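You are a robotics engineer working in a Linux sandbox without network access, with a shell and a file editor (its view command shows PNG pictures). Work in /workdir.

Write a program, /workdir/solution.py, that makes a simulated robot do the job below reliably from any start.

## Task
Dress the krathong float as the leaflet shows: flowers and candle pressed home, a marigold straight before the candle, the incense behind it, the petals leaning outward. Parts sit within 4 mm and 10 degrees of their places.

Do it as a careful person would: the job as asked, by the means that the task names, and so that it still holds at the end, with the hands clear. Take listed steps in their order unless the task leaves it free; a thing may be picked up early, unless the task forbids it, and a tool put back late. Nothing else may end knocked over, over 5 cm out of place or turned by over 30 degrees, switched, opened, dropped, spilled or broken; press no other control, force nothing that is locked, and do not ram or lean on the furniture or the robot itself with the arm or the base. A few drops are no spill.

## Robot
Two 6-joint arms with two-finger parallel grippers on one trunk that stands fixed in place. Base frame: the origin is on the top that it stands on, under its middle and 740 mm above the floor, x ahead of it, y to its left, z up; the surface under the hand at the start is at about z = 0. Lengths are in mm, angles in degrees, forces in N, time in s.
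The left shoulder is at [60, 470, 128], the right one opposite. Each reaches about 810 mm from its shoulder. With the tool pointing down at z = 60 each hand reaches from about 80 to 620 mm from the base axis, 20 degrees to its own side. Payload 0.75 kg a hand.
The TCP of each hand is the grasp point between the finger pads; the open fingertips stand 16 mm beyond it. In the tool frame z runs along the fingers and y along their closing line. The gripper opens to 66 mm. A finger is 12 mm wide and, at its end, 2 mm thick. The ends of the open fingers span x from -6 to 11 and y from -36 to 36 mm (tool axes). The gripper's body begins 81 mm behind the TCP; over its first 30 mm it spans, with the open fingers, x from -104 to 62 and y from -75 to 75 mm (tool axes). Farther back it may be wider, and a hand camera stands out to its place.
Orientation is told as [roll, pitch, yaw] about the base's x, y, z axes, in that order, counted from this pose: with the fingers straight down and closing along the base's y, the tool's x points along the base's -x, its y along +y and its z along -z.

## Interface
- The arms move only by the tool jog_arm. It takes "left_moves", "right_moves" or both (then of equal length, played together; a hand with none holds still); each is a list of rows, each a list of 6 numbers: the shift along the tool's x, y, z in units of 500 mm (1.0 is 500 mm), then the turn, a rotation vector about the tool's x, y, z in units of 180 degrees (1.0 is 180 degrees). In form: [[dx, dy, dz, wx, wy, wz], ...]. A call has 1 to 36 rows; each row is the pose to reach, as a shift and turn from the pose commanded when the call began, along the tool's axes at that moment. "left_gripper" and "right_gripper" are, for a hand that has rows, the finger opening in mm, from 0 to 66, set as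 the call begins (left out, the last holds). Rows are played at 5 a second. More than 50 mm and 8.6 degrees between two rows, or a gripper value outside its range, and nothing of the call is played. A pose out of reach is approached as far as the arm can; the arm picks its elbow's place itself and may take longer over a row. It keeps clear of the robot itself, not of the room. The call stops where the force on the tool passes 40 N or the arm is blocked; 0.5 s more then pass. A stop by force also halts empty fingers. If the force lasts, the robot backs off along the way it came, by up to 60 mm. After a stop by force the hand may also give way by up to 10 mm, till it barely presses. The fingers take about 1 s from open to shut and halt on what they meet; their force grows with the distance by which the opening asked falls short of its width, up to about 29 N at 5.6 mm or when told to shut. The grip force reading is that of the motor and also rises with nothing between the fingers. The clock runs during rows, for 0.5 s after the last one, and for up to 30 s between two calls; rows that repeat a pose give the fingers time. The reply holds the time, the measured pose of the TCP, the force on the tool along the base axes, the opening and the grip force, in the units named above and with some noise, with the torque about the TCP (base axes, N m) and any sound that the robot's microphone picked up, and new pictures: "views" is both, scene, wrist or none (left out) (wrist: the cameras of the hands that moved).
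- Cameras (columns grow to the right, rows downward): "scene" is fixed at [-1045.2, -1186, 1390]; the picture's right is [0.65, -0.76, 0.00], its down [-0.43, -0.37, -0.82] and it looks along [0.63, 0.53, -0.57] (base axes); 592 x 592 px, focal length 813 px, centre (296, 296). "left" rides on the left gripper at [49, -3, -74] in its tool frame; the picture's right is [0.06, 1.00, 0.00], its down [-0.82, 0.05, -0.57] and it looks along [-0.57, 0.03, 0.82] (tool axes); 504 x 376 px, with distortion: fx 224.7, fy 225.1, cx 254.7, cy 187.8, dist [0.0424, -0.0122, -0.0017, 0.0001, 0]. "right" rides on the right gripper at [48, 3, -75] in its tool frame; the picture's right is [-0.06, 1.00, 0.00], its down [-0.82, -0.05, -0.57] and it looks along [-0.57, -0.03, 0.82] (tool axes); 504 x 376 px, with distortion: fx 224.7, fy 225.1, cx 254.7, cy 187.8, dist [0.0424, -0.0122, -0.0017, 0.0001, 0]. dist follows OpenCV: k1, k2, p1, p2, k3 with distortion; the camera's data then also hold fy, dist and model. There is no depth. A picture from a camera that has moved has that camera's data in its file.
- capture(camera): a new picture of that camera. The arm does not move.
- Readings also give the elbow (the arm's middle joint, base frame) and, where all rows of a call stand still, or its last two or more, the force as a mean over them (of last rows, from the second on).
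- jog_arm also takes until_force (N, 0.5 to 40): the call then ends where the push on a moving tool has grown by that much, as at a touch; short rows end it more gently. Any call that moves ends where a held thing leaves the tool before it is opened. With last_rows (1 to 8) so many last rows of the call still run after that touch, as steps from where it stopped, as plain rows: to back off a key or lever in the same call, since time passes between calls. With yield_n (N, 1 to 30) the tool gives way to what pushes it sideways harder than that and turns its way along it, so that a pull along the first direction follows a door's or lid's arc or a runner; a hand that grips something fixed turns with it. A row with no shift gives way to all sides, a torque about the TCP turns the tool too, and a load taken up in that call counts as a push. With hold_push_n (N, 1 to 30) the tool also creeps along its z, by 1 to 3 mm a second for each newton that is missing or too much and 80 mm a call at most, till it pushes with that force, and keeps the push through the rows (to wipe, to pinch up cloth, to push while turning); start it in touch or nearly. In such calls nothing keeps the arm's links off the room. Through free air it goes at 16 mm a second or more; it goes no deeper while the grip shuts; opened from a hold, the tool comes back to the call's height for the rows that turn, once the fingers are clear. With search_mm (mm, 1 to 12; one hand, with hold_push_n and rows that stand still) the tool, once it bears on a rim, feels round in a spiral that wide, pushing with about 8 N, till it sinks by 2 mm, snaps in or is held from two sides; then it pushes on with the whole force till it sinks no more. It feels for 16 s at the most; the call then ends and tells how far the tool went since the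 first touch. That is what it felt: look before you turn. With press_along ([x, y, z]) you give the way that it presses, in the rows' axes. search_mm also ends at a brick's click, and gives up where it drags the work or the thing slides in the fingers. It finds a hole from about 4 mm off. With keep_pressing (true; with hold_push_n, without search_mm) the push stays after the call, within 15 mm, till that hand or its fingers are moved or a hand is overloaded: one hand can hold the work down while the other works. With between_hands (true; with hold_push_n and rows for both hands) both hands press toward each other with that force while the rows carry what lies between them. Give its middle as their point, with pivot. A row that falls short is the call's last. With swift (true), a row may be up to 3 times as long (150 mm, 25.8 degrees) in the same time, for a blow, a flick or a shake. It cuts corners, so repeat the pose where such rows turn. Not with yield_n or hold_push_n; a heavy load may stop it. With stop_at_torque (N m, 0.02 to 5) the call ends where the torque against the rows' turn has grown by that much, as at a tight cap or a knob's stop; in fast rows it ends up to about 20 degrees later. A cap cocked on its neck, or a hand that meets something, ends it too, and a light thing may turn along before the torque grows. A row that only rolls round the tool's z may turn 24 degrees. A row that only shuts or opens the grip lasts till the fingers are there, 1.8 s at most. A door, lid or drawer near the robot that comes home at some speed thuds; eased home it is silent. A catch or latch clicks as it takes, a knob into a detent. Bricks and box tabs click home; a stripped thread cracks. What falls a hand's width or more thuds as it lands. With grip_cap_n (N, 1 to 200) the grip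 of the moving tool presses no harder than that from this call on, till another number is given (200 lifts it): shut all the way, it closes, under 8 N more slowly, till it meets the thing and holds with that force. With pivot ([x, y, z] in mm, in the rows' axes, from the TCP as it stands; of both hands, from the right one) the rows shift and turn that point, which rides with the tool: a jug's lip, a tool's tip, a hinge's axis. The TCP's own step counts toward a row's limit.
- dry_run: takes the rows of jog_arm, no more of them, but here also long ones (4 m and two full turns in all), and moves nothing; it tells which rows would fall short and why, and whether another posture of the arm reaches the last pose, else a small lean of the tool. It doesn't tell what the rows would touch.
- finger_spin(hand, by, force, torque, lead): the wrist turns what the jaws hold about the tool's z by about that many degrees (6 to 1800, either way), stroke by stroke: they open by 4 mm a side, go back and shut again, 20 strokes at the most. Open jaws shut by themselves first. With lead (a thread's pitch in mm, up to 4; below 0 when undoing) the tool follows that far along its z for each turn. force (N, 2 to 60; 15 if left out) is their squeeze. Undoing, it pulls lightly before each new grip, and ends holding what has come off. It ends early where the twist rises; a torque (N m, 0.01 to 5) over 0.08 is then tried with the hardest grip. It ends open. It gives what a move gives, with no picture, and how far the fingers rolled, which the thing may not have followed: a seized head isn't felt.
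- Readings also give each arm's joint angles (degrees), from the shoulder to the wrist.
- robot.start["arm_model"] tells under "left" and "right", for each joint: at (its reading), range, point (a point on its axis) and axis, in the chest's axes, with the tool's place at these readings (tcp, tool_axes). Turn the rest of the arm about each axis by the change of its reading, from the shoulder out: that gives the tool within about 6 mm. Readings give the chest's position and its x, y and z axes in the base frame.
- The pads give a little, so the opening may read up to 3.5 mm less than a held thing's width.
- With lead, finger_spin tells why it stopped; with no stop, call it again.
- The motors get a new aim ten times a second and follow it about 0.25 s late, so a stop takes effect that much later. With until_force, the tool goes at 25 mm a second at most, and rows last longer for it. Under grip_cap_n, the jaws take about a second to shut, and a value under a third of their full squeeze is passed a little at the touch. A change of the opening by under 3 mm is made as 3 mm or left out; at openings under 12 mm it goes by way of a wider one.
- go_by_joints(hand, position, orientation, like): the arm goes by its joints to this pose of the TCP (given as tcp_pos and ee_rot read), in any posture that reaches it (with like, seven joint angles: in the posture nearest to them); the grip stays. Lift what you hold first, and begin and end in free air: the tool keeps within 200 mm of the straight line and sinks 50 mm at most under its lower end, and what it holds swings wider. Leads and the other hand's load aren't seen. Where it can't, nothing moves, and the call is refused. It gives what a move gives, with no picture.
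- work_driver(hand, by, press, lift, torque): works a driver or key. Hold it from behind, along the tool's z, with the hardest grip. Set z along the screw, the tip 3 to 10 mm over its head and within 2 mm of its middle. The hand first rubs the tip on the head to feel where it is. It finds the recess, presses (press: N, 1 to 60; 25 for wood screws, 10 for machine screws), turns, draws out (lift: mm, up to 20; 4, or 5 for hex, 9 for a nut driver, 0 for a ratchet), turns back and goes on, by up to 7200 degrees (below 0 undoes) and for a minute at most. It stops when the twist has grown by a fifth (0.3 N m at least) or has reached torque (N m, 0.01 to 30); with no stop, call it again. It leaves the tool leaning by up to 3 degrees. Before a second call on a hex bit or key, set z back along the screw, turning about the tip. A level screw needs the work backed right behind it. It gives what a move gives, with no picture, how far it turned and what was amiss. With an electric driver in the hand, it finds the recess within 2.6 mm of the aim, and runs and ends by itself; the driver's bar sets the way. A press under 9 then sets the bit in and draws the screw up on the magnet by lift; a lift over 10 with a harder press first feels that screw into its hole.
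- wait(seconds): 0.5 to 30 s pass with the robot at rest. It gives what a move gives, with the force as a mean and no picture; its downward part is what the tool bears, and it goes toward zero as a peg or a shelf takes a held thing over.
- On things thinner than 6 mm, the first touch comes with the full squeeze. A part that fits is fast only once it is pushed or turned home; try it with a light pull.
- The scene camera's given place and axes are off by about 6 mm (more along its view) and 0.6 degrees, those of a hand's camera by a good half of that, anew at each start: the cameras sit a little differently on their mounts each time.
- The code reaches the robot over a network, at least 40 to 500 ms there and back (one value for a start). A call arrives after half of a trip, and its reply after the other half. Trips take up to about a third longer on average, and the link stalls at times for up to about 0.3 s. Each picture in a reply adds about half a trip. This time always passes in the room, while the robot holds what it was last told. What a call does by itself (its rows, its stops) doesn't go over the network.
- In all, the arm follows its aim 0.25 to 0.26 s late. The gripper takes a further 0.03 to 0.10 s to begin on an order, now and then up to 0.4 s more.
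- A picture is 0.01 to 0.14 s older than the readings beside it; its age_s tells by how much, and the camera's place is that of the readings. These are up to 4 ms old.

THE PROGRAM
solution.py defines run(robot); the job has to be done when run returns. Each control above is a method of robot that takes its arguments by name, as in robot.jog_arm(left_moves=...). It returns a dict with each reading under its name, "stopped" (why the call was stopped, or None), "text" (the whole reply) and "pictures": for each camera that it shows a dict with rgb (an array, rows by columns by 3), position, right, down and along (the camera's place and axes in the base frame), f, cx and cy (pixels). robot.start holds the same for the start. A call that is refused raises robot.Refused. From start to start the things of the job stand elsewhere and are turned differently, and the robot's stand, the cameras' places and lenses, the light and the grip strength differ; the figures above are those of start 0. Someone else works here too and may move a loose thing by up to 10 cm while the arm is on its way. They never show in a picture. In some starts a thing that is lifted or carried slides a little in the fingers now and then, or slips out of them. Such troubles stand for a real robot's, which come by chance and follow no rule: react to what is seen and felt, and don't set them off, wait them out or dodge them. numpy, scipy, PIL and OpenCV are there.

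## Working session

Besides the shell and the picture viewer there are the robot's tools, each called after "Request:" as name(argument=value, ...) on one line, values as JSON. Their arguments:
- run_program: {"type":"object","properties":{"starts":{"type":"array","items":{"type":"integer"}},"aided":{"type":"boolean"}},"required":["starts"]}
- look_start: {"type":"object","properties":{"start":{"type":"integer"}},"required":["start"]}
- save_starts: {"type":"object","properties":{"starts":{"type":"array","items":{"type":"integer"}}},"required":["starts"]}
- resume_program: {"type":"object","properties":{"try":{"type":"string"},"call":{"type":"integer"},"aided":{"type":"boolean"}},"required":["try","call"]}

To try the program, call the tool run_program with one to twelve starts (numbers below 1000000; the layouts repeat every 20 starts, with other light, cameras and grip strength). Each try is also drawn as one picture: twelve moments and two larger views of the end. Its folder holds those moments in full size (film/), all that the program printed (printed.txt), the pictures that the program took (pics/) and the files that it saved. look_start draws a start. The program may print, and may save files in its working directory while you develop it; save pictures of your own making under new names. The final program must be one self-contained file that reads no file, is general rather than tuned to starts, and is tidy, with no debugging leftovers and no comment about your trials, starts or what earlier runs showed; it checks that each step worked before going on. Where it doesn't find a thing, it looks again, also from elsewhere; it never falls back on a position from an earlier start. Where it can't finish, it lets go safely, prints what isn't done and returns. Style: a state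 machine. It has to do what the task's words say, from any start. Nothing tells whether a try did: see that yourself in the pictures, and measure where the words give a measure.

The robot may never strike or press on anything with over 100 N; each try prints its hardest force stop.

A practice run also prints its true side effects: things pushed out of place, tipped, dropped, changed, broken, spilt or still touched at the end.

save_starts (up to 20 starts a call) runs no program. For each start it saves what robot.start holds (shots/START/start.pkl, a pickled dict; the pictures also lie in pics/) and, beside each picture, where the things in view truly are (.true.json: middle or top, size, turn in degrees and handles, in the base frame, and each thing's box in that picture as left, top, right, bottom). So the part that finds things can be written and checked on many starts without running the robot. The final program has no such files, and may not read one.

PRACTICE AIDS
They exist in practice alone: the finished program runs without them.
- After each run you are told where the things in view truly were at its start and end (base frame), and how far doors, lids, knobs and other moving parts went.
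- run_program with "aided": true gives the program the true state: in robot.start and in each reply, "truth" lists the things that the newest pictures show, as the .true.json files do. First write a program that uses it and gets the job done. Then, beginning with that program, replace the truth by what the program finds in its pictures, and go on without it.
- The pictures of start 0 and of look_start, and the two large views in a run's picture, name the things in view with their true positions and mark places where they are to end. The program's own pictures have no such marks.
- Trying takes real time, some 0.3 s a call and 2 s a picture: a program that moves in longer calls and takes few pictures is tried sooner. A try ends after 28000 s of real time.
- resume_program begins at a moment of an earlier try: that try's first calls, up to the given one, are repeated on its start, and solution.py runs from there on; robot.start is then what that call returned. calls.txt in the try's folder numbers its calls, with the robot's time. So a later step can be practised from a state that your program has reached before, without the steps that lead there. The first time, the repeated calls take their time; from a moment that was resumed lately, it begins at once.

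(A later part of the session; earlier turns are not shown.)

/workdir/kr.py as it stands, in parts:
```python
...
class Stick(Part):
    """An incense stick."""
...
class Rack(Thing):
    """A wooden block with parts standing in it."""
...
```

```bash
cd /workdir && cat src/e_parts.py
```

```text
# ---------------------------------------------------------------- the parts
# A part's origin is the point of its pin or tab, with z up; a petal leans toward its x.

BLADE = shift(0, 0, 18) @ rot_y(10.5)
BLADE_OUTLINE = ((0, 26), (10, 26), (20, 26), (32, 22), (44, 18), (55.5, 9.5), (67, 1))     # height, half width
SLIDES = vec(0, 4, 8, 12, 16)               # how far a petal may have slid out of the fingers,
SLIDE_TOLLS = vec(0, 2, 2, 3, 4.5)          # and how unlikely that is, as a logarithm


def ring(radius, height, count=12):
    angles = np.arange(count) * 2 * np.pi / count
    return np.c_[radius * np.cos(angles), radius * np.sin(angles), np.full(count, height)]


def box(half_x, half_y, low, high):
    return np.array([[x, y, z] for x in (-half_x, half_x) for y in (-half_y, half_y) for z in (low, high)], float)


def rod(radius, low, high):
    return np.vstack([ring(radius, z) for z in np.linspace(low, high, int((high - low) / 5) + 2)])


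def pompom(radius, half_height, middle, squareness):
    """A flower head: something between a ball and a cube."""
    sphere = np.vstack([ring(np.cos(a), np.sin(a), 24) for a in np.radians(np.arange(-80, 81, 20))])
    sphere /= np.linalg.norm(sphere, squareness, axis=1, keepdims=True)
    return sphere * vec(radius, radius, half_height) + vec(0, 0, middle)


def blade():
    return apply(BLADE, [[x, y * width, z] for z, width in BLADE_OUTLINE
                         for x in (-2, 2.3) for y in (-1, -0.5, 0, 0.5, 1)])


def grips(yaws, reach, *choices, frame=np.eye(4)):
    """Tolls and tool poses for a part: each choice is a height on it and a lean, the best one first.

    The part lies this far along the fingers.
    """
    return [(0.3 * rank, frame @ hand_pose(height * UP, yaw, lean) @ shift(-1, 0, -reach))
            for rank, (height, lean) in enumerate(choices) for yaw in yaws]


@dataclass
class Kind:
    name: str
    side: str               # the hand that sets it
    colour: str
    body: np.ndarray        # points all over what shows of it when it stands
    stem: np.ndarray        # and over its pin or tab
    depth: float            # how deep it stands in its rack and in the slice
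    snaps: bool
    grips: list             # tolls and tool poses in which to take it when it stands
    opening: float          # to go round it and to let it go
    shut: float             # the opening asked to hold it; flowers and petals would be crushed by less
    squeeze: float          # the grip's greatest force
    widths: tuple           # the least and the greatest opening that reads when it is held
    pin: tuple = ()         # where its pin shows above the point, its radius, and the colour weights that find it

    @property
    def core(self):
        """Points well inside its outline."""
        return 0.75 * self.body + 0.25 * self.body.mean(axis=0)


SQUARE, ROUND = range(0, 360, 90), range(0, 360, 12)
KINDS = {kind.name: kind for kind in (
    Kind("marigold", "right", "orange", pompom(15.9, 11.4, 32.4, 3.0), rod(1.4, 0, 21), 20, True,
         grips(SQUARE, 9, (33, 35)), 42, 21, 20, (21.8, 36), (9, 1.4, (0, -1, 0))),
    Kind("amaranth", "right", "purple", pompom(11.1, 11.0, 31.3, 2.7), rod(1.4, 0, 21), 20, True,
         grips(SQUARE, 9.5, (32, 35)), 30, 13.8, 14, (14.4, 26), (11, 1.4, (0, -1, 0))),
    Kind("candle", "right", "yellow", rod(6.8, 20.2, 90), rod(1.8, 0, 20), 20, True,
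         grips(ROUND, 2, (68, 32)), 26, 0, 20, (9, 16), (10, 1.8, (0, -1, 0))),
    Kind("incense", "right", "wood", rod(2.45, 45, 140), rod(1.5, 0, 45), 22, False,
         grips(ROUND, 3, (88, 28), (106, 22), (131, 14)), 15, 0, 28, (1.8, 7), (30, 1.5, (1, -1, 0))),
    Kind("petal", "left", "green", blade(), box(1.3, 10, 0, 18), 18, False,
         grips((-90, 90), 0, (44, 0), (44, 12), (44, 24), (44, -12), frame=BLADE @ shift(0.45, 0, 0)),
         26, 1.5, 20, (3, 9)))}


class Part:
    """A part on a pin, placed relative to whatever holds it: a rack, a hand, the slice or the table."""

    spread = vec(2, 0.8, 0.7, 1.5, 2.5, 0.5)        # how far it may have moved in the fingers

    def __init__(self, kind, holder, local):
        self.kind, self.holder, self.local = KINDS[kind], holder, local
        self.rack, self.place = holder, local       # where it belongs until it is set
        self.taken = self.gripped = None        # how it sat in the hand at first, and when that was last sure
        self.doubts = 0         # how often it was not found in its place
        self.tried = []         # the grips that have been tried on it
        self.missed = []        # the poses in the slice for which it did not go in

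    @property
    def pose(self):
        return self.holder.pose @ self.local

    def backed(self, grip, distance):
        """A tool pose on the part, drawn back along the part's length."""
        return shift(self.pose[:3, 2] * distance) @ grip

    def hover(self, grip):
        """Where the hand stops to look before it goes to a grip, with the fingertips above the part."""
        extra = max(self.kind.body[:, 2].max() - grip[2, 3] - 27, 0) * bool(self.kind.pin)
        pose = self.pose @ grip
        return self.backed(shift(unit(pose[:3, 0] * vec(1, 1, 0)) * extra / 2) @ pose, 55 + extra)

    def squared(self, local):
        """The turn by which closing fingers lay the part in their middle plane."""
        return np.cross(local[:3, 2], unit(local[:3, 2] * vec(1, 0, 1)))

    def taken_by(self, hand, spot):
        """Pass into a hand whose fingers meet at this spot."""
        local = inverse(hand.pose) @ self.pose
        spot = apply(local, spot)
        self.holder, self.local = hand, nudge(local, np.r_[0, -spot[1], 0, np.degrees(self.squared(local))], spot)
        self.taken = self.gripped = self.local
        return self

    def match(self, view, pose, reach):
        return weighted(trace(view, *silhouette(view, apply(pose, self.kind.body), 3.0), self.kind.colour, reach), 0.12)

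    def shown(self, view):
        """The share of the part that has its colour in the view, of what the fingers leave to see.

        A part that does not snap in may lean a little in its seat.
        """
        leans = [0.0] if self.kind.snaps else np.linspace(-4.5, 4.5, 7)
        points = np.array([apply(nudge(self.pose, vec(0, 0, 0, x, y, 0), apply(self.pose, 10 * UP)), self.kind.core)
                           for x in leans for y in leans])
        free = view.shows(view.project(points)) * (1 - view.share("black", points))
        coloured = view.share(self.kind.colour, points) * free
        return float((coloured.sum(axis=1) / np.maximum(free.sum(axis=1), 5)).max())

    def stands(self, view):
        """Whether the part shows in its place to the hand that has just let go of it."""
        return self.shown(view) > 0.4

    def axes(self, view):
        """The axes along which spread is told."""
        return rot_z(heading(view.pose[:, 2]))

    def match_held(self, view, pose, reach):
        return self.match(view, pose, reach)

    def ends(self, view, pose, frame):
        """Rows like those of trace for the marks that tell where the part's point is, and how far it has slid."""
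        point = trace_pin(view, pose, *self.kind.pin)
        return None if point is None else pin_down(np.zeros((1, 3)), [point], 6.0), 0.0

    def slid(self, distance):
        """The part's pose if it has slid this far out along the fingers."""
        return self.holder.pose @ shift(0, 0, distance) @ self.gripped

    def track_in_hand(self, view):
        """Find how the part sits between the fingers, starting from how it was gripped."""
        frame = shift(self.holder.pose[:3, 3]) @ self.axes(view)
        fit = Fit(view, self.pose, lambda pose, reach: self.match_held(view, pose, reach), self.spread, (14, 6, 3),
                  frame)
        ends, slide = self.ends(view, fit.pose, frame)
        if ends is not None:
            def match(pose, reach):
                return np.vstack([self.match_held(view, pose, reach), np.c_[apply(pose, ends[:, :3]), ends[:, 3:]]])
            fit = Fit(view, self.slid(slide), match, self.spread, (20, 6, 3), frame)
        note('in hand', fit.change, 'slide', slide, fit.count, len(fit.misses), ends is not None and fit.misses[-len(ends):])
        if length((fit.change / self.spread)) < 6:
            self.local = inverse(self.holder.pose) @ fit.pose

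    def bumped(self, error):
        """The point has met something, and was this much higher than it seemed."""
        self.local = self.gripped = inverse(self.holder.pose) @ raised(self.pose, error)


class Stick(Part):
    """An incense stick."""

    red_end = 40.0      # how far up from its point it is red

    def seek(self, sights):
        """Find how it leans in its hole and how far it is drawn out, from views and the rack's poses in them."""
        def contrast(image, points, gap):
            found = []
            for view, pose in sights:
                pixels = view.project(apply(pose @ self.place, points))
                across = (pixels[:, -1:] - pixels[:, :1])[..., ::-1] * vec(1, -1)
                across *= gap / (np.linalg.norm(across, axis=2, keepdims=True) + 1e-9)
                left, middle, right = (sample(image(view), pixels + side * across) for side in (-1, 0, 1))
                found.append(np.clip(middle - np.maximum(left, right), 0, 0.6))
            return np.mean(found, axis=0)
        mouth, slopes = self.kind.depth * UP, np.arange(-0.7, 0.7, 0.015)
        ways = np.array([unit(vec(x, y, 1)) for x in slopes for y in slopes])
        lines = mouth + ways[:, None] * np.arange(3.0, 118.0, 3.0)[:, None]
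        merits = (contrast(lambda view: view.red, lines[:, :12], 4).mean(axis=1)
                  + contrast(lambda view: view.mask("wood"), lines[:, 12:], 6).mean(axis=1))
        way, heights = unit(ways[merits > 0.95 * merits.max()].mean(axis=0)), np.arange(3.0, 50.0, 0.5)
        red = np.mean([view.share("red", apply(pose @ self.place, mouth + way * heights[:, None]))
                       for view, pose in sights], axis=0)
        rise = heights[np.cumsum(red - red.max() / 2).argmax()] + self.kind.depth - self.red_end
        note('seek', way, float(merits.max()), float(rise), float(red.max()))
        if merits.max() < 0.15 or red.max() < 0.1:
            return False
        turn = np.degrees(np.arccos(way[2])) * unit(np.cross(UP, way))
        self.local = self.place @ nudge(np.eye(4), np.r_[way * np.clip(rise, 0, 20), turn], mouth)
        return True


class Petal(Part):
    """A petal is held by its faces, so the hand's camera sees only the strip of its near edge."""

    spread = vec(0.4, 1.2, 1.6, 1.5, 0.8, 0.6)
    votes = 0       # for the side to which a loose petal is taken to bend

    def claim(self, views, place):
        """How well the petal is accounted for elsewhere than lying at this place."""
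        if self.holder is not self.rack or self.doubts > 1:
            return 0.0
        return np.mean([self.shown(view) for view in views]) + min(length((self.pose[:3, 3] - place)[:2]) / 100, 1)

    def locate(self, view, spread, width=52.0):
        """Find a petal, squeezed to this width and bent either way, by its outline; tell whether that fits."""
        bodies = [body * vec(1, width / 52, 1) for body in (self.kind.body, self.kind.stem)]
        points, steps = apply(self.pose, np.vstack(bodies)), np.linspace(-2, 2, 9) * spread[1]
        moves = sorted((view.pose[:3, :3] @ vec(x, y, 0) for x in steps for y in steps), key=length)
        guess = shift(max(moves, key=lambda move: view.share("green", points + move).mean() - length(move) / 300))
        guess = guess @ self.pose

        def match(pose, reach):
            return weighted(np.vstack([trace(view, *silhouette(view, apply(pose, body), 3.0), "green", reach, "other")
                                       for body in bodies]), 0.3)
        fits = [Fit(view, pose, match, spread, (16, 8, 4, 2), guess @ BLADE @ shift(0, 0, 25))
                for pose in (guess, guess @ BLADE @ rot_z(180) @ inverse(BLADE))]
        expected = len(silhouette(view, apply(guess, bodies[0]), 3.0)[0])
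        note('locate', [fit.count for fit in fits], expected, self.votes, (guess - self.pose)[:3, 3], fits[0].change)
        if max(fit.count for fit in fits) < 0.6 * expected:
            return False
        self.votes += fits[0].count - fits[1].count
        self.local, self.votes = inverse(self.holder.pose) @ fits[self.votes < 0].pose, abs(self.votes)
        return True

    def stands(self, view):
        beyond = apply(self.pose @ BLADE, [[11, y, z] for y in (-15, 0, 15) for z in (25, 35, 45)])
        note('beyond', float(view.share("green", beyond).mean()))
        return super().stands(view) and view.share("green", beyond).mean() < 0.5

    def backed(self, grip, distance):
        return shift((self.pose @ BLADE)[:3, 2] * distance) @ grip

    def squared(self, local):
        face = (local @ BLADE)[:3, 0]
        return np.cross(face, vec(0, np.sign(face[1]), 0))

    def axes(self, view):
        return shift(-(self.pose @ BLADE)[:3, 3]) @ self.pose @ BLADE

    def edge(self, view, pose, *corners):
        """Corners of the outline on the camera's side, in the part's frame."""
        near = np.sign(apply(inverse(pose), view.pose[:3, 3])[1])
        return apply(BLADE, [[0, near * BLADE_OUTLINE[k][1], BLADE_OUTLINE[k][0]] for k in corners])

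    def match_held(self, view, pose, reach):
        low, high = apply(pose, self.edge(view, pose, 2, 4))
        middle, rows = low + (high - low) * np.linspace(0.08, 0.62, 14)[:, None], []
        across = unit(view.project(high) - view.project(low))[::-1] * vec(1, -1)
        for face in np.outer((-2, 2), (pose @ BLADE)[:3, 0]):
            outward = np.sign(across @ (view.project(low + face) - view.project(low)))
            rows.append(trace_rise(view, middle + face, outward * across, min(reach, 6) / 2 + 0.5))
        return weighted(np.vstack(rows), 0.5)

    def bumped(self, error):
        super().bumped(error)
        self.spread = vec(0.4, 1.0, 1.5, 5.0, 0.8, 0.6)

    def ends(self, view, pose, frame):
        """The strip has three marks: the apex, the widest point, where it turns pale, and the base."""
        marks = self.edge(view, pose, 6, 2, 0)
        marks[0, 1] *= -1
        apex, widest, _ = view.project(apply(pose, marks))
        down = unit(widest - apex)

        def distances(pose):
            return (view.project(apply(pose, marks)) - apex) @ down
        expected = np.array([distances(self.slid(slide)) for slide in SLIDES])
        scatter = np.array([distances(frame @ nudge(np.eye(4), move) @ inverse(frame) @ self.slid(0)) - expected[0]
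                            for move in np.diag(self.spread)[1:4]])
        steps = colour_steps(view, apex, down, 45 - expected[0, 0], expected[0, 2] + 35)
        found, noise, slide = read_marks(steps, expected, scatter.T @ scatter)
        rows = [[*marks[k], *down, *(apex + distance * down), 1.2 / noise[k] ** 2] for k, distance in found.items()]
        return np.array(rows) if rows else None, slide


def read_marks(steps, expected, covariance):
    """Take colour steps along a petal's strip for its marks, in the likeliest way.

    expected holds the marks' distances after each of SLIDES. Gives the distances of the marks that show, their
    errors and the slide. The two lower marks may merge into one; the strip between the marks is plain.
    """
    upper = [step for step in steps if step[0] < expected[-1, 0] + 25] + [None]
    lower = [step for step in steps if step[0] > expected[-1, 1] - 30] + [None]
    best = (-np.inf, {}, None, 0.0)
    for apex, widest, base in itertools.product(upper, lower, lower):
        if not (widest or base) or widest and base and not 0 <= base[0] - widest[0] < 22:
            continue
        found = {k: step[0] for k, step in enumerate((apex, widest, base)) if step}
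        noise, used = vec(0.8, 0.5, 2.5 if base is widest else 0.65), {apex, widest, base} - {None}
        passed = [strength for distance, strength in set(steps) - used
                  if found.get(0, expected[-1, 0] + 10) < distance < max(found.values())]
        evidence = (sum(min(np.log(strength / 0.3), 2.6) for _, strength in used) + 1.7 * (base is widest)
                    - np.log(np.maximum(passed, 1)).sum())
        spread = (covariance + np.diag(noise ** 2))[np.ix_([*found], [*found])]
        misses = [*found.values()] - expected[:, [*found]]
        merits = (1.5 * evidence - np.log(np.linalg.det(spread / 25)) / 2 - SLIDE_TOLLS
                  - 5 * np.log1p((misses @ np.linalg.inv(spread) * misses).sum(axis=1) / 7))
        if merits.max() > best[0]:
            best = (merits.max(), found, noise, np.average(SLIDES, weights=np.exp(merits - merits.max())))
    return best[1:]
```

```bash
cd /workdir
python build.py dev && python tmp/lint.py; cat build.py; cat tmp/sm.py
```

```text
unused local ends 798 {'frame'}
unused local axes 904 {'view'}
undefined set()
long [817, 1043, 1181, 1741, 2189, 2192, 2193, 2202, 2207] words ['note(', 'note(', 'note(', 'note(', 'note(', 'note(', 'note(', 'note(', 'note(', 'note(', 'note(', 'note(', 'note(', 'note(', 'note(', 'note(', 'note(', 'note(', 'note(', 'note(', 'note(', 'note(', 'note(', 'note(', 'note(', 'note(', 'note(', 'note(', 'note(', 'note(', 'note(', 'note(', 'note(', 'note(', 'note(', 'note(', 'note(', 'note(', 'note(']
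import sys,glob,re
# build.py final | dev [extra file]
src=''.join(open(f).read() for f in sorted(glob.glob('/workdir/src/*.py')))
if sys.argv[1]=='final': open('/workdir/solution.py','w').write(re.sub(r'(?m)^ *note\(.*\n','',src).rstrip()+'\n')
else:
    open('/workdir/kr.py','w').write(src+'\ndef note(*a): pass\n')
    extra=open(sys.argv[2]).read() if len(sys.argv)>2 else ''
    open('/workdir/solution.py','w').write(src+'\n'+extra+'\n'+open('/workdir/devwrap.py').read())
import sys,glob,re
for run in sys.argv[1:]:
  for d in sorted(glob.glob(f'/workdir/runs/{run}*')):
    out=[]; cur=dict(k='',t='')
    out.append(cur); last=''
    for l in open(d+'/notes.txt'):
        n=l.split(']')[0][1:]; m=re.match(r'\[(\d+)\] (\w+) pick cost',l)
        if m:
            k=m[2][0].upper()
            if cur.get('done',1): cur=dict(k=k,t='',done=0,b=0); out.append(cur)
            else: cur['t']+='r'
        if 'BLOCKED' in l: cur['t']+='b'
        if 'not tracked' in l: cur['t']+=f'(nt@{n})'
        if '] press' in l and 'True' in l and int(l.split()[2])>27: cur['t']+=l.split()[2]
        if '== release' in l: cur['done']=1
        if '] after False' in l: cur['t']+=f'(af@{n})'
        if 'PUSH' in l: cur['t']+='p'
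        if 'TROUBLE' in l: cur['t']+=f' !{n}:'+l.split('TROUBLE')[1].strip().replace('the ','')[:46]
        for w in ('LOST','MISSING','GIVEUP','Traceback','FOUND','Not done','Not sure','drag petal','drag flower','drag stick'):
            if w in l: cur['t']+=f' {w}@{n}'
    print(d.split('/')[-1],n,' '.join(c['k']+c['t'] for c in out)[:700])
```

Request:
run_program(starts=[160,173,174,177,119,164,165,166,167,168,169,170], aided=true)

```text
start 160: the program ran to its end; ended at 1010 s after 609 calls; force stops 0; side effects: none; picture: runs/072_start160/film.png
truly, at the start (base frame, mm): banana trunk slice middle [354.0, 21.0, 18.0], turned -28.0 degrees; folded leaf petal middle [256.0, 346.0, 28.0], turned 93.0 degrees; folded leaf petal middle [244.0, 240.0, 50.0], turned -90.0 degrees; folded leaf petal middle [302.0, 330.0, 50.0], turned -90.0 degrees; folded leaf petal middle [302.0, 240.0, 50.0], turned -90.0 degrees; folded leaf petal middle [360.0, 330.0, 50.0], turned -90.0 degrees; folded leaf petal middle [360.0, 240.0, 50.0], turned -90.0 degrees; folded leaf petal middle [418.0, 330.0, 50.0], turned -90.0 degrees; folded leaf petal middle [418.0, 240.0, 50.0], turned -90.0 degrees; incense stick middle [360.0, -359.0, 74.0], turned -61.0 degrees; incense stick middle [403.0, -335.0, 74.0], turned -61.0 degrees; incense stick middle [447.0, -311.0, 74.0], turned -61.0 degrees; marigold flower middle [241.0, -152.0, 28.0], turned -98.0 degrees; globe amaranth flower middle [233.0, -207.0, 27.0], turned -98.0 degrees; marigold flower middle [296.0, -161.0, 28.0], turned -98.0 degrees; globe amaranth flower middle [288.0, -215.0, 27.0], turned -98.0 degrees
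truly, at the end (base frame, mm): banana trunk slice middle [221.0, 106.0, 18.0], turned -33.0 degrees; folded leaf petal middle [270.0, 34.0, 60.0], turned 35.0 degrees; folded leaf petal middle [205.0, 20.0, 60.0], turned -10.0 degrees; folded leaf petal middle [306.0, 90.0, 60.0], turned 80.0 degrees; folded leaf petal middle [149.0, 57.0, 60.0], turned -55.0 degrees; folded leaf petal middle [292.0, 155.0, 60.0], turned 125.0 degrees; folded leaf petal middle [135.0, 121.0, 60.0], turned -100.0 degrees; folded leaf petal middle [236.0, 191.0, 60.0], turned 170.0 degrees; folded leaf petal middle [171.0, 177.0, 60.0], turned -145.0 degrees; incense stick middle [216.0, 125.0, 84.0], turned 176.0 degrees; incense stick middle [233.0, 119.0, 84.0], turned -36.0 degrees; incense stick middle [246.0, 106.0, 84.0], turned 4.0 degrees; marigold flower middle [176.0, 134.0, 38.0], turned -151.0 degrees; globe amaranth flower middle [273.0, 117.0, 37.0], turned 171.0 degrees; marigold flower middle [265.0, 77.0, 38.0], turned 22.0 degrees; globe amaranth flower middle [232.0, 54.0, 37.0], turned 24.0 degrees
[607] == choose
[607] == finish

start 173: the program ran to its end; ended at 987 s after 585 calls; force stops 0; side effects: none; picture: runs/072_start173/film.png
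truly, at the start (base frame, mm): banana trunk slice middle [321.0, 42.0, 18.0], turned -29.0 degrees; folded leaf petal middle [239.0, 386.0, 50.0], turned -118.0 degrees; folded leaf petal middle [196.0, 307.0, 50.0], turned -118.0 degrees; folded leaf petal middle [290.0, 359.0, 50.0], turned -118.0 degrees; folded leaf petal middle [248.0, 279.0, 50.0], turned -118.0 degrees; folded leaf petal middle [341.0, 332.0, 50.0], turned -118.0 degrees; folded leaf petal middle [299.0, 252.0, 50.0], turned -118.0 degrees; folded leaf petal middle [392.0, 304.0, 50.0], turned -118.0 degrees; folded leaf petal middle [350.0, 225.0, 50.0], turned -118.0 degrees; incense stick middle [385.0, -346.0, 74.0], turned -83.0 degrees; incense stick middle [435.0, -340.0, 74.0], turned -83.0 degrees; incense stick middle [484.0, -334.0, 74.0], turned -83.0 degrees; marigold flower middle [257.0, -175.0, 28.0], turned -92.0 degrees; globe amaranth flower middle [255.0, -230.0, 27.0], turned -92.0 degrees; marigold flower middle [312.0, -177.0, 28.0], turned -92.0 degrees; globe amaranth flower middle [310.0, -232.0, 27.0], turned -92.0 degrees
truly, at the end (base frame, mm): banana trunk slice middle [239.0, 115.0, 18.0], turned -28.0 degrees; folded leaf petal middle [230.0, 29.0, 60.0], turned -6.0 degrees; folded leaf petal middle [172.0, 60.0, 60.0], turned -51.0 degrees; folded leaf petal middle [294.0, 48.0, 60.0], turned 39.0 degrees; folded leaf petal middle [153.0, 123.0, 60.0], turned -96.0 degrees; folded leaf petal middle [184.0, 182.0, 60.0], turned -141.0 degrees; folded leaf petal middle [326.0, 106.0, 60.0], turned 84.0 degrees; folded leaf petal middle [248.0, 201.0, 60.0], turned 174.0 degrees; folded leaf petal middle [307.0, 170.0, 60.0], turned 129.0 degrees;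 incense stick middle [233.0, 134.0, 84.0], turned 1.0 degrees; incense stick middle [251.0, 130.0, 84.0], turned 144.0 degrees; incense stick middle [262.0, 120.0, 84.0], turned 51.0 degrees; marigold flower middle [264.0, 162.0, 38.0], turned -156.0 degrees; globe amaranth flower middle [188.0, 100.0, 37.0], turned 123.0 degrees; marigold flower middle [286.0, 90.0, 38.0], turned -111.0 degrees; globe amaranth flower middle [290.0, 130.0, 37.0], turned 78.0 degrees
[583] == choose
[583] == finish

start 174: the program ran to its end; ended at 963 s after 596 calls; force stops 0; side effects: none; picture: runs/072_start174/film.png
truly, at the start (base frame, mm): banana trunk slice middle [255.0, 78.0, 18.0], turned 104.0 degrees; folded leaf petal middle [205.0, 431.0, 50.0], turned -106.0 degrees; folded leaf petal middle [180.0, 344.0, 50.0], turned -106.0 degrees; folded leaf petal middle [261.0, 414.0, 50.0], turned -106.0 degrees; folded leaf petal middle [236.0, 328.0, 50.0], turned -106.0 degrees; folded leaf petal middle [317.0, 398.0, 50.0], turned -106.0 degrees; folded leaf petal middle [292.0, 312.0, 50.0], turned -106.0 degrees; folded leaf petal middle [372.0, 382.0, 50.0], turned -106.0 degrees; folded leaf petal middle [347.0, 296.0, 50.0], turned -106.0 degrees; incense stick middle [275.0, -270.0, 74.0], turned -99.0 degrees; incense stick middle [324.0, -277.0, 74.0], turned -99.0 degrees; incense stick middle [374.0, -285.0, 74.0], turned -99.0 degrees; marigold flower middle [264.0, -72.0, 28.0], turned -95.0 degrees; globe amaranth flower middle [260.0, -127.0, 27.0], turned -95.0 degrees; marigold flower middle [319.0, -77.0, 28.0], turned -95.0 degrees; globe amaranth flower middle [315.0, -132.0, 27.0], turned -95.0 degrees
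truly, at the end (base frame, mm): banana trunk slice middle [217.0, 103.0, 18.0], turned 99.0 degrees; folded leaf petal middle [198.0, 19.0, 60.0], turned -13.0 degrees; folded leaf petal middle [144.0, 57.0, 60.0], turned -58.0 degrees; folded leaf petal middle [264.0, 30.0, 60.0], turned 32.0 degrees; folded leaf petal middle [132.0, 123.0, 60.0], turned -103.0 degrees; folded leaf petal middle [291.0, 149.0, 60.0], turned 122.0 degrees; folded leaf petal middle [237.0, 188.0, 60.0], turned 167.0 degrees; folded leaf petal middle [171.0, 177.0, 60.0], turned -148.0 degrees; incense stick middle [209.0, 88.0, 84.0], turned -148.0 degrees; incense stick middle [199.0, 104.0, 84.0], turned 167.0 degrees; incense stick middle [199.0, 118.0, 84.0], turned 152.0 degrees; marigold flower middle [208.0, 156.0, 38.0], turned 178.0 degrees; globe amaranth flower middle [248.0, 146.0, 37.0], turned -143.0 degrees; marigold flower middle [165.0, 95.0, 38.0], turned 44.0 degrees; globe amaranth flower middle [186.0, 60.0, 37.0], turned -68.0 degrees; marigold flower middle [226.0, 51.0, 38.0], turned -43.0 degrees
[594] == choose
[594] == finish

start 177: the program ran to its end; ended at 1057 s after 574 calls; force stops 0; side effects: none; picture: runs/072_start177/film.png
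truly, at the start (base frame, mm): banana trunk slice middle [299.0, 20.0, 18.0], turned -117.0 degrees; folded leaf petal middle [312.0, 302.0, 50.0], turned -68.0 degrees; folded leaf petal middle [346.0, 219.0, 50.0], turned -68.0 degrees; folded leaf petal middle [366.0, 324.0, 50.0], turned -68.0 degrees; folded leaf petal middle [400.0, 240.0, 50.0], turned -68.0 degrees; folded leaf petal middle [420.0, 345.0, 50.0], turned -68.0 degrees; folded leaf petal middle [453.0, 262.0, 50.0], turned -68.0 degrees; folded leaf petal middle [474.0, 367.0, 50.0], turned -68.0 degrees; folded leaf petal middle [507.0, 284.0, 50.0], turned -68.0 degrees; incense stick middle [363.0, -314.0, 74.0], turned -115.0 degrees; incense stick middle [408.0, -336.0, 74.0], turned -115.0 degrees; marigold flower middle [203.0, -153.0, 28.0], turned -90.0 degrees; globe amaranth flower middle [203.0, -208.0, 27.0], turned -90.0 degrees; marigold flower middle [258.0, -153.0, 28.0], turned -90.0 degrees; globe amaranth flower middle [258.0, -208.0, 27.0], turned -90.0 degrees; marigold flower middle [313.0, -153.0, 28.0], turned -90.0 degrees
truly, at the end (base frame, mm): banana trunk slice middle [225.0, 108.0, 18.0], turned -116.0 degrees; folded leaf petal middle [160.0, 51.0, 60.0], turned -49.0 degrees; folded leaf petal middle [282.0, 43.0, 60.0], turned 41.0 degrees; folded leaf petal middle [168.0, 174.0, 60.0], turned -139.0 degrees; folded leaf petal middle [290.0, 166.0, 60.0], turned 131.0 degrees; folded leaf petal middle [139.0, 115.0, 60.0], turned -94.0 degrees; folded leaf petal middle [231.0, 195.0, 60.0], turned 176.0 degrees; folded leaf petal middle [219.0, 22.0, 60.0], turned -4.0 degrees; incense stick middle [244.0, 115.0, 84.0], turned 86.0 degrees; incense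 stick middle [238.0, 101.0, 84.0], turned 71.0 degrees; incense stick middle [224.0, 89.0, 84.0], turned -117.0 degrees; marigold flower middle [249.0, 156.0, 38.0], turned 124.0 degrees; globe amaranth flower middle [275.0, 125.0, 37.0], turned -159.0 degrees; marigold flower middle [202.0, 61.0, 38.0], turned 75.0 degrees; globe amaranth flower middle [242.0, 58.0, 37.0], turned 6.0 degrees; marigold flower middle [178.0, 132.0, 38.0], turned -130.0 degrees
[572] == choose
[572] == finish

start 119: the program ran to its end; ended at 1055 s after 595 calls; force stops 0; side effects: none; picture: runs/072_start119/film.png
truly, at the start (base frame, mm): banana trunk slice middle [360.0, 90.0, 18.0], turned -121.0 degrees; folded leaf petal middle [243.0, 347.0, 50.0], turned -69.0 degrees; folded leaf petal middle [276.0, 263.0, 50.0], turned -69.0 degrees; folded leaf petal middle [298.0, 368.0, 50.0], turned -69.0 degrees; folded leaf petal middle [330.0, 284.0, 50.0], turned -69.0 degrees; folded leaf petal middle [352.0, 389.0, 50.0], turned -69.0 degrees; folded leaf petal middle [384.0, 305.0, 50.0], turned -69.0 degrees; folded leaf petal middle [411.0, 397.0, 28.0], turned -68.0 degrees; folded leaf petal middle [438.0, 326.0, 50.0], turned -69.0 degrees; incense stick middle [350.0, -291.0, 74.0], turned -71.0 degrees; incense stick middle [397.0, -275.0, 74.0], turned -71.0 degrees; incense stick middle [445.0, -258.0, 74.0], turned -71.0 degrees; marigold flower middle [223.0, -119.0, 28.0], turned -87.0 degrees; globe amaranth flower middle [226.0, -173.0, 27.0], turned -87.0 degrees; marigold flower middle [278.0, -116.0, 28.0], turned -87.0 degrees; globe amaranth flower middle [280.0, -170.0, 27.0], turned -87.0 degrees
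truly, at the end (base frame, mm): banana trunk slice middle [222.0, 98.0, 18.0], turned -117.0 degrees; folded leaf petal middle [215.0, 12.0, 60.0], turned -5.0 degrees; folded leaf petal middle [136.0, 105.0, 60.0], turned -95.0 degrees; folded leaf petal middle [156.0, 42.0, 60.0], turned -50.0 degrees; folded leaf petal middle [309.0, 91.0, 60.0], turned 85.0 degrees; folded leaf petal middle [289.0, 154.0, 60.0], turned 130.0 degrees; folded leaf petal middle [166.0, 164.0, 60.0], turned -140.0 degrees; folded leaf petal middle [279.0, 32.0, 60.0], turned 40.0 degrees; folded leaf petal middle [230.0, 185.0, 60.0], turned 175.0 degrees; incense stick middle [235.0, 91.0, 84.0], turned -153.0 degrees; incense stick middle [238.0, 111.0, 84.0], turned -81.0 degrees; incense stick middle [221.0, 75.0, 84.0], turned -110.0 degrees; marigold flower middle [246.0, 145.0, 38.0], turned -171.0 degrees; globe amaranth flower middle [273.0, 114.0, 37.0], turned -176.0 degrees; marigold flower middle [198.0, 51.0, 38.0], turned -64.0 degrees; globe amaranth flower middle [239.0, 48.0, 37.0], turned 29.0 degrees
[594] == choose
[594] == finish

start 164: the program ran to its end; ended at 1081 s after 711 calls; force stops 0; side effects: none; picture: runs/072_start164/film.png
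truly, at the start (base frame, mm): banana trunk slice middle [357.0, 110.0, 18.0], turned -7.0 degrees; folded leaf petal middle [154.0, 364.0, 50.0], turned -73.0 degrees; folded leaf petal middle [180.0, 277.0, 50.0], turned -73.0 degrees; folded leaf petal middle [210.0, 380.0, 50.0], turned -73.0 degrees; folded leaf petal middle [236.0, 294.0, 50.0], turned -73.0 degrees; folded leaf petal middle [266.0, 397.0, 50.0], turned -73.0 degrees; folded leaf petal middle [291.0, 310.0, 50.0], turned -73.0 degrees; folded leaf petal middle [321.0, 413.0, 50.0], turned -73.0 degrees; folded leaf petal middle [347.0, 327.0, 50.0], turned -73.0 degrees; incense stick middle [262.0, -271.0, 74.0], turned -100.0 degrees; incense stick middle [312.0, -279.0, 74.0], turned -100.0 degrees; incense stick middle [361.0, -288.0, 74.0], turned -100.0 degrees; marigold flower middle [248.0, -35.0, 28.0], turned -113.0 degrees; globe amaranth flower middle [226.0, -86.0, 27.0], turned -113.0 degrees; marigold flower middle [298.0, -56.0, 28.0], turned -113.0 degrees; globe amaranth flower middle [277.0, -107.0, 27.0], turned -113.0 degrees
truly, at the end (base frame, mm): banana trunk slice middle [248.0, 115.0, 18.0], turned -29.0 degrees; folded leaf petal middle [238.0, 29.0, 60.0], turned -7.0 degrees; folded leaf petal middle [162.0, 125.0, 60.0], turned -97.0 degrees; folded leaf petal middle [180.0, 61.0, 60.0], turned -52.0 degrees; folded leaf petal middle [335.0, 104.0, 60.0], turned 83.0 degrees; folded leaf petal middle [302.0, 47.0, 60.0], turned 38.0 degrees; folded leaf petal middle [195.0, 183.0, 60.0], turned -142.0 degrees; folded leaf petal middle [259.0, 201.0, 60.0], turned 173.0 degrees; folded leaf petal middle [317.0, 168.0, 60.0], turned 128.0 degrees; incense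 stick middle [392.0, 86.0, 3.0], turned -167.0 degrees; incense stick middle [354.0, -18.0, 2.0], turned -136.0 degrees; incense stick middle [242.0, 136.0, 84.0], turned 143.0 degrees; marigold flower middle [222.0, 69.0, 38.0], turned 63.0 degrees; globe amaranth flower middle [299.0, 129.0, 37.0], turned 173.0 degrees; marigold flower middle [202.0, 141.0, 38.0], turned 29.0 degrees; globe amaranth flower middle [197.0, 101.0, 37.0], turned -54.0 degrees
[710] == choose
[710] == finish

start 165: the program ran to its end; ended at 1022 s after 560 calls; force stops 0; side effects: none; picture: runs/072_start165/film.png
truly, at the start (base frame, mm): banana trunk slice middle [375.0, 156.0, 18.0], turned 167.0 degrees; folded leaf petal middle [217.0, 412.0, 50.0], turned -82.0 degrees; folded leaf petal middle [230.0, 323.0, 50.0], turned -82.0 degrees; folded leaf petal middle [274.0, 420.0, 50.0], turned -82.0 degrees; folded leaf petal middle [287.0, 331.0, 50.0], turned -82.0 degrees; folded leaf petal middle [331.0, 429.0, 50.0], turned -82.0 degrees; folded leaf petal middle [345.0, 340.0, 50.0], turned -82.0 degrees; folded leaf petal middle [389.0, 437.0, 50.0], turned -82.0 degrees; folded leaf petal middle [402.0, 348.0, 50.0], turned -82.0 degrees; incense stick middle [314.0, -248.0, 74.0], turned -85.0 degrees; incense stick middle [364.0, -244.0, 74.0], turned -85.0 degrees; incense stick middle [414.0, -240.0, 74.0], turned -85.0 degrees; marigold flower middle [283.0, -42.0, 28.0], turned -94.0 degrees; globe amaranth flower middle [279.0, -97.0, 27.0], turned -94.0 degrees; marigold flower middle [338.0, -45.0, 28.0], turned -94.0 degrees; globe amaranth flower middle [334.0, -100.0, 27.0], turned -94.0 degrees
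truly, at the end (base frame, mm): banana trunk slice middle [240.0, 118.0, 18.0], turned 163.0 degrees; folded leaf petal middle [248.0, 32.0, 60.0], turned 5.0 degrees; folded leaf petal middle [307.0, 63.0, 60.0], turned 50.0 degrees; folded leaf petal middle [185.0, 52.0, 60.0], turned -40.0 degrees; folded leaf petal middle [173.0, 174.0, 60.0], turned -130.0 degrees; folded leaf petal middle [327.0, 127.0, 60.0], turned 95.0 degrees; folded leaf petal middle [154.0, 110.0, 60.0], turned -85.0 degrees; folded leaf petal middle [232.0, 205.0, 60.0], turned -175.0 degrees; incense stick middle [255.0, 105.0, 84.0], turned 86.0 degrees; incense stick middle [221.0, 116.0, 84.0], turned 110.0 degrees; incense stick middle [231.0, 100.0, 84.0], turned 134.0 degrees; marigold flower middle [256.0, 169.0, 38.0], turned 150.0 degrees; marigold flower middle [190.0, 134.0, 38.0], turned 42.0 degrees; globe amaranth flower middle [265.0, 72.0, 37.0], turned 17.0 degrees; marigold flower middle [225.0, 68.0, 38.0], turned -69.0 degrees; globe amaranth flower middle [193.0, 94.0, 37.0], turned -37.0 degrees
[559] == choose
[559] == finish

start 166: the program ran to its end; ended at 991 s after 573 calls; force stops 0; side effects: none; picture: runs/072_start166/film.png
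truly, at the start (base frame, mm): banana trunk slice middle [344.0, 40.0, 18.0], turned 107.0 degrees; folded leaf petal middle [152.0, 329.0, 50.0], turned -93.0 degrees; folded leaf petal middle [147.0, 239.0, 50.0], turned -93.0 degrees; folded leaf petal middle [210.0, 326.0, 50.0], turned -93.0 degrees; folded leaf petal middle [205.0, 236.0, 50.0], turned -93.0 degrees; folded leaf petal middle [267.0, 323.0, 50.0], turned -93.0 degrees; folded leaf petal middle [263.0, 233.0, 50.0], turned -93.0 degrees; folded leaf petal middle [325.0, 319.0, 50.0], turned -93.0 degrees; folded leaf petal middle [321.0, 230.0, 50.0], turned -93.0 degrees; incense stick middle [243.0, -327.0, 74.0], turned -78.0 degrees; incense stick middle [292.0, -317.0, 74.0], turned -78.0 degrees; incense stick middle [341.0, -306.0, 74.0], turned -78.0 degrees; marigold flower middle [183.0, -152.0, 28.0], turned -89.0 degrees; globe amaranth flower middle [184.0, -207.0, 27.0], turned -89.0 degrees; marigold flower middle [238.0, -151.0, 28.0], turned -89.0 degrees; globe amaranth flower middle [239.0, -206.0, 27.0], turned -89.0 degrees
truly, at the end (base frame, mm): banana trunk slice middle [270.0, 84.0, 18.0], turned 120.0 degrees; folded leaf petal middle [218.0, 15.0, 60.0], turned -37.0 degrees; folded leaf petal middle [184.0, 72.0, 60.0], turned -82.0 degrees; folded leaf petal middle [282.0, -2.0, 60.0], turned 8.0 degrees; folded leaf petal middle [200.0, 137.0, 60.0], turned -127.0 degrees; folded leaf petal middle [258.0, 170.0, 60.0], turned -172.0 degrees; folded leaf petal middle [356.0, 96.0, 60.0], turned 98.0 degrees; folded leaf petal middle [322.0, 153.0, 60.0], turned 143.0 degrees; incense stick middle [265.0, 61.0, 84.0], turned -86.0 degrees; incense stick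 middle [256.0, 72.0, 84.0], turned -128.0 degrees; incense stick middle [254.0, 92.0, 84.0], turned -158.0 degrees; marigold flower middle [315.0, 111.0, 38.0], turned 130.0 degrees; globe amaranth flower middle [283.0, 136.0, 37.0], turned 97.0 degrees; marigold flower middle [296.0, 39.0, 38.0], turned 68.0 degrees; globe amaranth flower middle [256.0, 33.0, 37.0], turned 12.0 degrees; marigold flower middle [243.0, 130.0, 38.0], turned -136.0 degrees
[572] == choose
[572] == finish

start 167: the program ran to its end; ended at 1011 s after 552 calls; force stops 0; side effects: none; picture: runs/072_start167/film.png
truly, at the start (base frame, mm): banana trunk slice middle [326.0, 93.0, 18.0], turned 166.0 degrees; folded leaf petal middle [258.0, 414.0, 50.0], turned -105.0 degrees; folded leaf petal middle [235.0, 327.0, 50.0], turned -105.0 degrees; folded leaf petal middle [314.0, 399.0, 50.0], turned -105.0 degrees; folded leaf petal middle [291.0, 312.0, 50.0], turned -105.0 degrees; folded leaf petal middle [370.0, 384.0, 50.0], turned -105.0 degrees; folded leaf petal middle [347.0, 297.0, 50.0], turned -105.0 degrees; folded leaf petal middle [426.0, 369.0, 50.0], turned -105.0 degrees; folded leaf petal middle [403.0, 282.0, 50.0], turned -105.0 degrees; incense stick middle [335.0, -301.0, 74.0], turned -69.0 degrees; incense stick middle [381.0, -283.0, 74.0], turned -69.0 degrees; incense stick middle [428.0, -265.0, 74.0], turned -69.0 degrees; marigold flower middle [271.0, -130.0, 28.0], turned -85.0 degrees; globe amaranth flower middle [275.0, -185.0, 27.0], turned -85.0 degrees; marigold flower middle [326.0, -126.0, 28.0], turned -85.0 degrees; globe amaranth flower middle [330.0, -181.0, 27.0], turned -85.0 degrees
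truly, at the end (base frame, mm): banana trunk slice middle [228.0, 107.0, 18.0], turned 163.0 degrees; folded leaf petal middle [237.0, 20.0, 60.0], turned 5.0 degrees; folded leaf petal middle [173.0, 40.0, 60.0], turned -40.0 degrees; folded leaf petal middle [295.0, 51.0, 60.0], turned 50.0 degrees; folded leaf petal middle [142.0, 99.0, 60.0], turned -85.0 degrees; folded leaf petal middle [162.0, 162.0, 60.0], turned -130.0 degrees; folded leaf petal middle [284.0, 174.0, 60.0], turned 140.0 degrees; folded leaf petal middle [221.0, 193.0, 60.0], turned -175.0 degrees; incense stick middle [243.0, 93.0, 84.0], turned 95.0 degrees; incense stick middle [226.0, 86.0, 84.0], turned 5.0 degrees; incense stick middle [206.0, 97.0, 84.0], turned -21.0 degrees; marigold flower middle [244.0, 157.0, 38.0], turned -146.0 degrees; globe amaranth flower middle [204.0, 154.0, 37.0], turned 115.0 degrees; marigold flower middle [213.0, 56.0, 38.0], turned 21.0 degrees; globe amaranth flower middle [275.0, 131.0, 37.0], turned 90.0 degrees; marigold flower middle [279.0, 91.0, 38.0], turned -50.0 degrees
[551] == choose
[551] == finish

start 168: the program ran to its end; ended at 916 s after 580 calls; force stops 0; side effects: none; picture: runs/072_start168/film.png
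truly, at the start (base frame, mm): banana trunk slice middle [422.0, 144.0, 18.0], turned -174.0 degrees; folded leaf petal middle [300.0, 496.0, 50.0], turned -126.0 degrees; folded leaf petal middle [246.0, 423.0, 50.0], turned -126.0 degrees; folded leaf petal middle [346.0, 461.0, 50.0], turned -126.0 degrees; folded leaf petal middle [293.0, 389.0, 50.0], turned -126.0 degrees; folded leaf petal middle [393.0, 427.0, 50.0], turned -126.0 degrees; folded leaf petal middle [340.0, 354.0, 50.0], turned -126.0 degrees; folded leaf petal middle [440.0, 393.0, 50.0], turned -126.0 degrees; folded leaf petal middle [386.0, 320.0, 50.0], turned -126.0 degrees; incense stick middle [319.0, -236.0, 74.0], turned -89.0 degrees; incense stick middle [369.0, -236.0, 74.0], turned -89.0 degrees; incense stick middle [419.0, -235.0, 74.0], turned -89.0 degrees; marigold flower middle [179.0, -83.0, 28.0], turned -70.0 degrees; globe amaranth flower middle [197.0, -135.0, 27.0], turned -70.0 degrees; marigold flower middle [230.0, -65.0, 28.0], turned -70.0 degrees; globe amaranth flower middle [249.0, -117.0, 27.0], turned -70.0 degrees
truly, at the end (base frame, mm): banana trunk slice middle [232.0, 105.0, 18.0], turned 169.0 degrees; folded leaf petal middle [147.0, 87.0, 60.0], turned -79.0 degrees; folded leaf petal middle [184.0, 32.0, 60.0], turned -34.0 degrees; folded leaf petal middle [317.0, 122.0, 60.0], turned 101.0 degrees; folded leaf petal middle [249.0, 20.0, 60.0], turned 11.0 degrees; folded leaf petal middle [214.0, 190.0, 60.0], turned -169.0 degrees; folded leaf petal middle [304.0, 56.0, 60.0], turned 56.0 degrees; folded leaf petal middle [280.0, 177.0, 60.0], turned 146.0 degrees; folded leaf petal middle [159.0, 153.0, 60.0], turned -124.0 degrees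; incense stick middle [246.0, 93.0, 84.0], turned 79.0 degrees; incense stick middle [231.0, 83.0, 84.0], turned -139.0 degrees; incense stick middle [209.0, 99.0, 84.0], turned -148.0 degrees; marigold flower middle [242.0, 157.0, 38.0], turned -179.0 degrees; globe amaranth flower middle [276.0, 134.0, 37.0], turned -161.0 degrees; marigold flower middle [222.0, 53.0, 38.0], turned -103.0 degrees; globe amaranth flower middle [261.0, 61.0, 37.0], turned 110.0 degrees
[579] == choose
[579] == finish

start 169: the program ran to its end; ended at 886 s after 546 calls; force stops 0; side effects: none; picture: runs/072_start169/film.png
truly, at the start (base frame, mm): banana trunk slice middle [207.0, 30.0, 18.0], turned 23.0 degrees; folded leaf petal middle [203.0, 334.0, 50.0], turned -101.0 degrees; folded leaf petal middle [186.0, 245.0, 50.0], turned -101.0 degrees; folded leaf petal middle [260.0, 323.0, 50.0], turned -101.0 degrees; folded leaf petal middle [243.0, 234.0, 50.0], turned -101.0 degrees; folded leaf petal middle [317.0, 312.0, 50.0], turned -101.0 degrees; folded leaf petal middle [300.0, 224.0, 50.0], turned -101.0 degrees; folded leaf petal middle [374.0, 302.0, 50.0], turned -101.0 degrees; folded leaf petal middle [357.0, 213.0, 50.0], turned -101.0 degrees; incense stick middle [201.0, -312.0, 74.0], turned -91.0 degrees; incense stick middle [251.0, -313.0, 74.0], turned -91.0 degrees; incense stick middle [301.0, -313.0, 74.0], turned -91.0 degrees; marigold flower middle [179.0, -183.0, 28.0], turned -74.0 degrees; globe amaranth flower middle [194.0, -236.0, 27.0], turned -74.0 degrees; marigold flower middle [232.0, -168.0, 28.0], turned -74.0 degrees; globe amaranth flower middle [247.0, -221.0, 27.0], turned -74.0 degrees
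truly, at the end (base frame, mm): banana trunk slice middle [230.0, 99.0, 18.0], turned 22.0 degrees; folded leaf petal middle [228.0, 13.0, 60.0], turned 0.0 degrees; folded leaf petal middle [290.0, 37.0, 60.0], turned 45.0 degrees; folded leaf petal middle [168.0, 38.0, 60.0], turned -45.0 degrees; folded leaf petal middle [143.0, 100.0, 60.0], turned -90.0 degrees; folded leaf petal middle [169.0, 162.0, 60.0], turned -135.0 degrees; folded leaf petal middle [316.0, 98.0, 60.0], turned 90.0 degrees; folded leaf petal middle [231.0, 186.0, 60.0], turned 180.0 degrees; folded leaf petal middle [292.0, 160.0, 60.0], turned 135.0 degrees; incense stick middle [212.0, 104.0, 84.0], turned 135.0 degrees; incense stick middle [225.0, 120.0, 84.0], turned 90.0 degrees; incense stick middle [241.0, 121.0, 84.0], turned 93.0 degrees; marigold flower middle [210.0, 149.0, 38.0], turned -145.0 degrees; globe amaranth flower middle [181.0, 120.0, 37.0], turned -173.0 degrees; marigold flower middle [250.0, 50.0, 38.0], turned 57.0 degrees; globe amaranth flower middle [209.0, 51.0, 37.0], turned 46.0 degrees
[545] == choose
[545] == finish

start 170: the program ran to its end; ended at 985 s after 540 calls; force stops 0; side effects: none; picture: runs/072_start170/film.png
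truly, at the start (base frame, mm): banana trunk slice middle [222.0, -13.0, 18.0], turned 89.0 degrees; folded leaf petal middle [328.0, 276.0, 50.0], turned -99.0 degrees; folded leaf petal middle [314.0, 187.0, 50.0], turned -99.0 degrees; folded leaf petal middle [385.0, 268.0, 50.0], turned -99.0 degrees; folded leaf petal middle [372.0, 179.0, 50.0], turned -99.0 degrees; folded leaf petal middle [442.0, 259.0, 50.0], turned -99.0 degrees; folded leaf petal middle [429.0, 170.0, 50.0], turned -99.0 degrees; folded leaf petal middle [500.0, 250.0, 50.0], turned -99.0 degrees; folded leaf petal middle [486.0, 161.0, 50.0], turned -99.0 degrees; incense stick middle [368.0, -369.0, 74.0], turned -63.0 degrees; incense stick middle [413.0, -346.0, 74.0], turned -63.0 degrees; incense stick middle [458.0, -323.0, 74.0], turned -63.0 degrees; marigold flower middle [282.0, -180.0, 28.0], turned -79.0 degrees; globe amaranth flower middle [293.0, -234.0, 27.0], turned -79.0 degrees; marigold flower middle [336.0, -170.0, 28.0], turned -79.0 degrees; globe amaranth flower middle [347.0, -223.0, 27.0], turned -79.0 degrees
truly, at the end (base frame, mm): banana trunk slice middle [142.0, 167.0, 18.0], turned 77.0 degrees; folded leaf petal middle [228.0, 181.0, 60.0], turned 100.0 degrees; folded leaf petal middle [213.0, 117.0, 60.0], turned 55.0 degrees; folded leaf petal middle [192.0, 238.0, 60.0], turned 145.0 degrees; folded leaf petal middle [56.0, 152.0, 60.0], turned -80.0 degrees; folded leaf petal middle [128.0, 253.0, 60.0], turned -170.0 degrees; folded leaf petal middle [71.0, 217.0, 60.0], turned -125.0 degrees; folded leaf petal middle [157.0, 82.0, 60.0], turned 10.0 degrees; folded leaf petal middle [92.0, 96.0, 60.0], turned -35.0 degrees; incense stick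 middle [122.0, 153.0, 84.0], turned 130.0 degrees; incense stick middle [120.0, 169.0, 84.0], turned 85.0 degrees; incense stick middle [136.0, 191.0, 84.0], turned 52.0 degrees; marigold flower middle [154.0, 219.0, 38.0], turned -179.0 degrees; globe amaranth flower middle [187.0, 195.0, 37.0], turned 110.0 degrees; marigold flower middle [90.0, 179.0, 38.0], turned -2.0 degrees; globe amaranth flower middle [114.0, 212.0, 37.0], turned -41.0 degrees
[539] == choose
[539] == finish
```

```bash
cd /workdir/tmp && python sm.py 072 && python fin.py 072 && cat ../runs/072_start164/printed.txt | grep -v '^\[' | head
```

```text
072_start119 594  M M M M A A A A C I Ib I FOUND@371 FOUND@427 P P P P P P P
072_start160 607  M31 M M M Ab A A A Cb I I I FOUND@379 P P P P P P P
072_start164 710  M M M M A A A A C Ibbbbb Ibbbb !415:incense has slipped out False LOST@416rbb !455:incense has slipped out False LOST@456 !460:there is no incense in rack False !463:there is no incense in rack False !466:there is no incense in rack False !469:there is no incense in rack False GIVEUP@472 !472:there is no incense in rack False !475:there is no incense in rack False !478:there is no incense in rack False !481:there is no incense in rack False !484:there is no incense in rack False !487:there is no incense in rack False !490:there is no incense in rack False !493:there is no incense in rack False !496:there is no incense in rack False GIVEUP@496r P P P P P P P
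072_start165 559  M M M M A A A A C I I Ib P P P P P P P P
072_start166 572  M M M M A A A Ab Cb I I I FOUND@378 P P P P P P P P
072_start167 551  M M M M A A A A C I I I P P P P P P P P
072_start168 579  M M M M A A A A C I I !303:incense is not in fingers Falser Ib P P P P P P P P
072_start169 545  M M35 M M A A A A C I I I P P P P P P P P
072_start170 539  M M M M A A A A C I I I P P P P P P P P
072_start173 583  M M M M A A A A Cbbb I Ib I P P P P P P P P
072_start174 594  M M M M A A A Ab C Ibb I I P P P P P P P P drag petal@560r
072_start177 572  M31 M M M A A Ab A C I I I P P P P P Pb P P
start119 snaps 9 Fmax 31 g1:0.7/37/0 g3:0.7/37/0 m0:0.2/38/0 m4:0.2/38/0 m6:0.2/38/0
start160 snaps 9 Fmax 30 g1:0.2/37/0 g7:0.2/37/0 m0:0.5/38/0 m2:0.5/38/0 m4:1.0/38/0
start164 snaps 10 Fmax 33 g1:0.6/37/0 g5:0.6/37/0 m4:0.5/38/0 m6:0.5/38/0
start165 snaps 9 Fmax 28 g3:0.8/37/0 g5:0.2/37/0 m0:0.8/38/0 m6:0.6/38/0
start166 snaps 9 Fmax 25 g3:0.3/37/0 g7:1.1/37/0 m4:1.0/38/0 m6:1.0/38/0
start167 snaps 9 Fmax 28 g5:0.9/37/0 g7:0.9/37/0 m2:0.6/38/0 m6:0.8/38/0
start168 snaps 9 Fmax 27 g3:0.6/37/0 g5:0.6/37/0 m2:0.1/38/0 m6:0.1/38/0
start169 snaps 9 Fmax 30 g3:0.4/37/0 g5:0.8/37/0 m2:0.9/38/0 m6:0.2/38/0
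start170 snaps 9 Fmax 27 g1:0.1/37/0 g7:0.1/37/0 m0:0.4/38/0 m2:0.4/38/0
start173 snaps 9 Fmax 24 g1:0.6/37/0 g5:0.6/37/0 m0:0.2/38/0 m2:0.2/38/0
start174 snaps 9 Fmax 30 g3:0.2/37/0 g7:0.2/37/0 m0:1.0/38/0 m2:0.5/38/0
start177 snaps 9 Fmax 29 g1:0.3/37/0 g3:0.3/37/0 m0:0.7/38/0 m4:0.8/38/0
{'banana trunk slice', 'globe amaranth flower', 'incense stick', 'marigold flower', 'folded leaf petal'}
```

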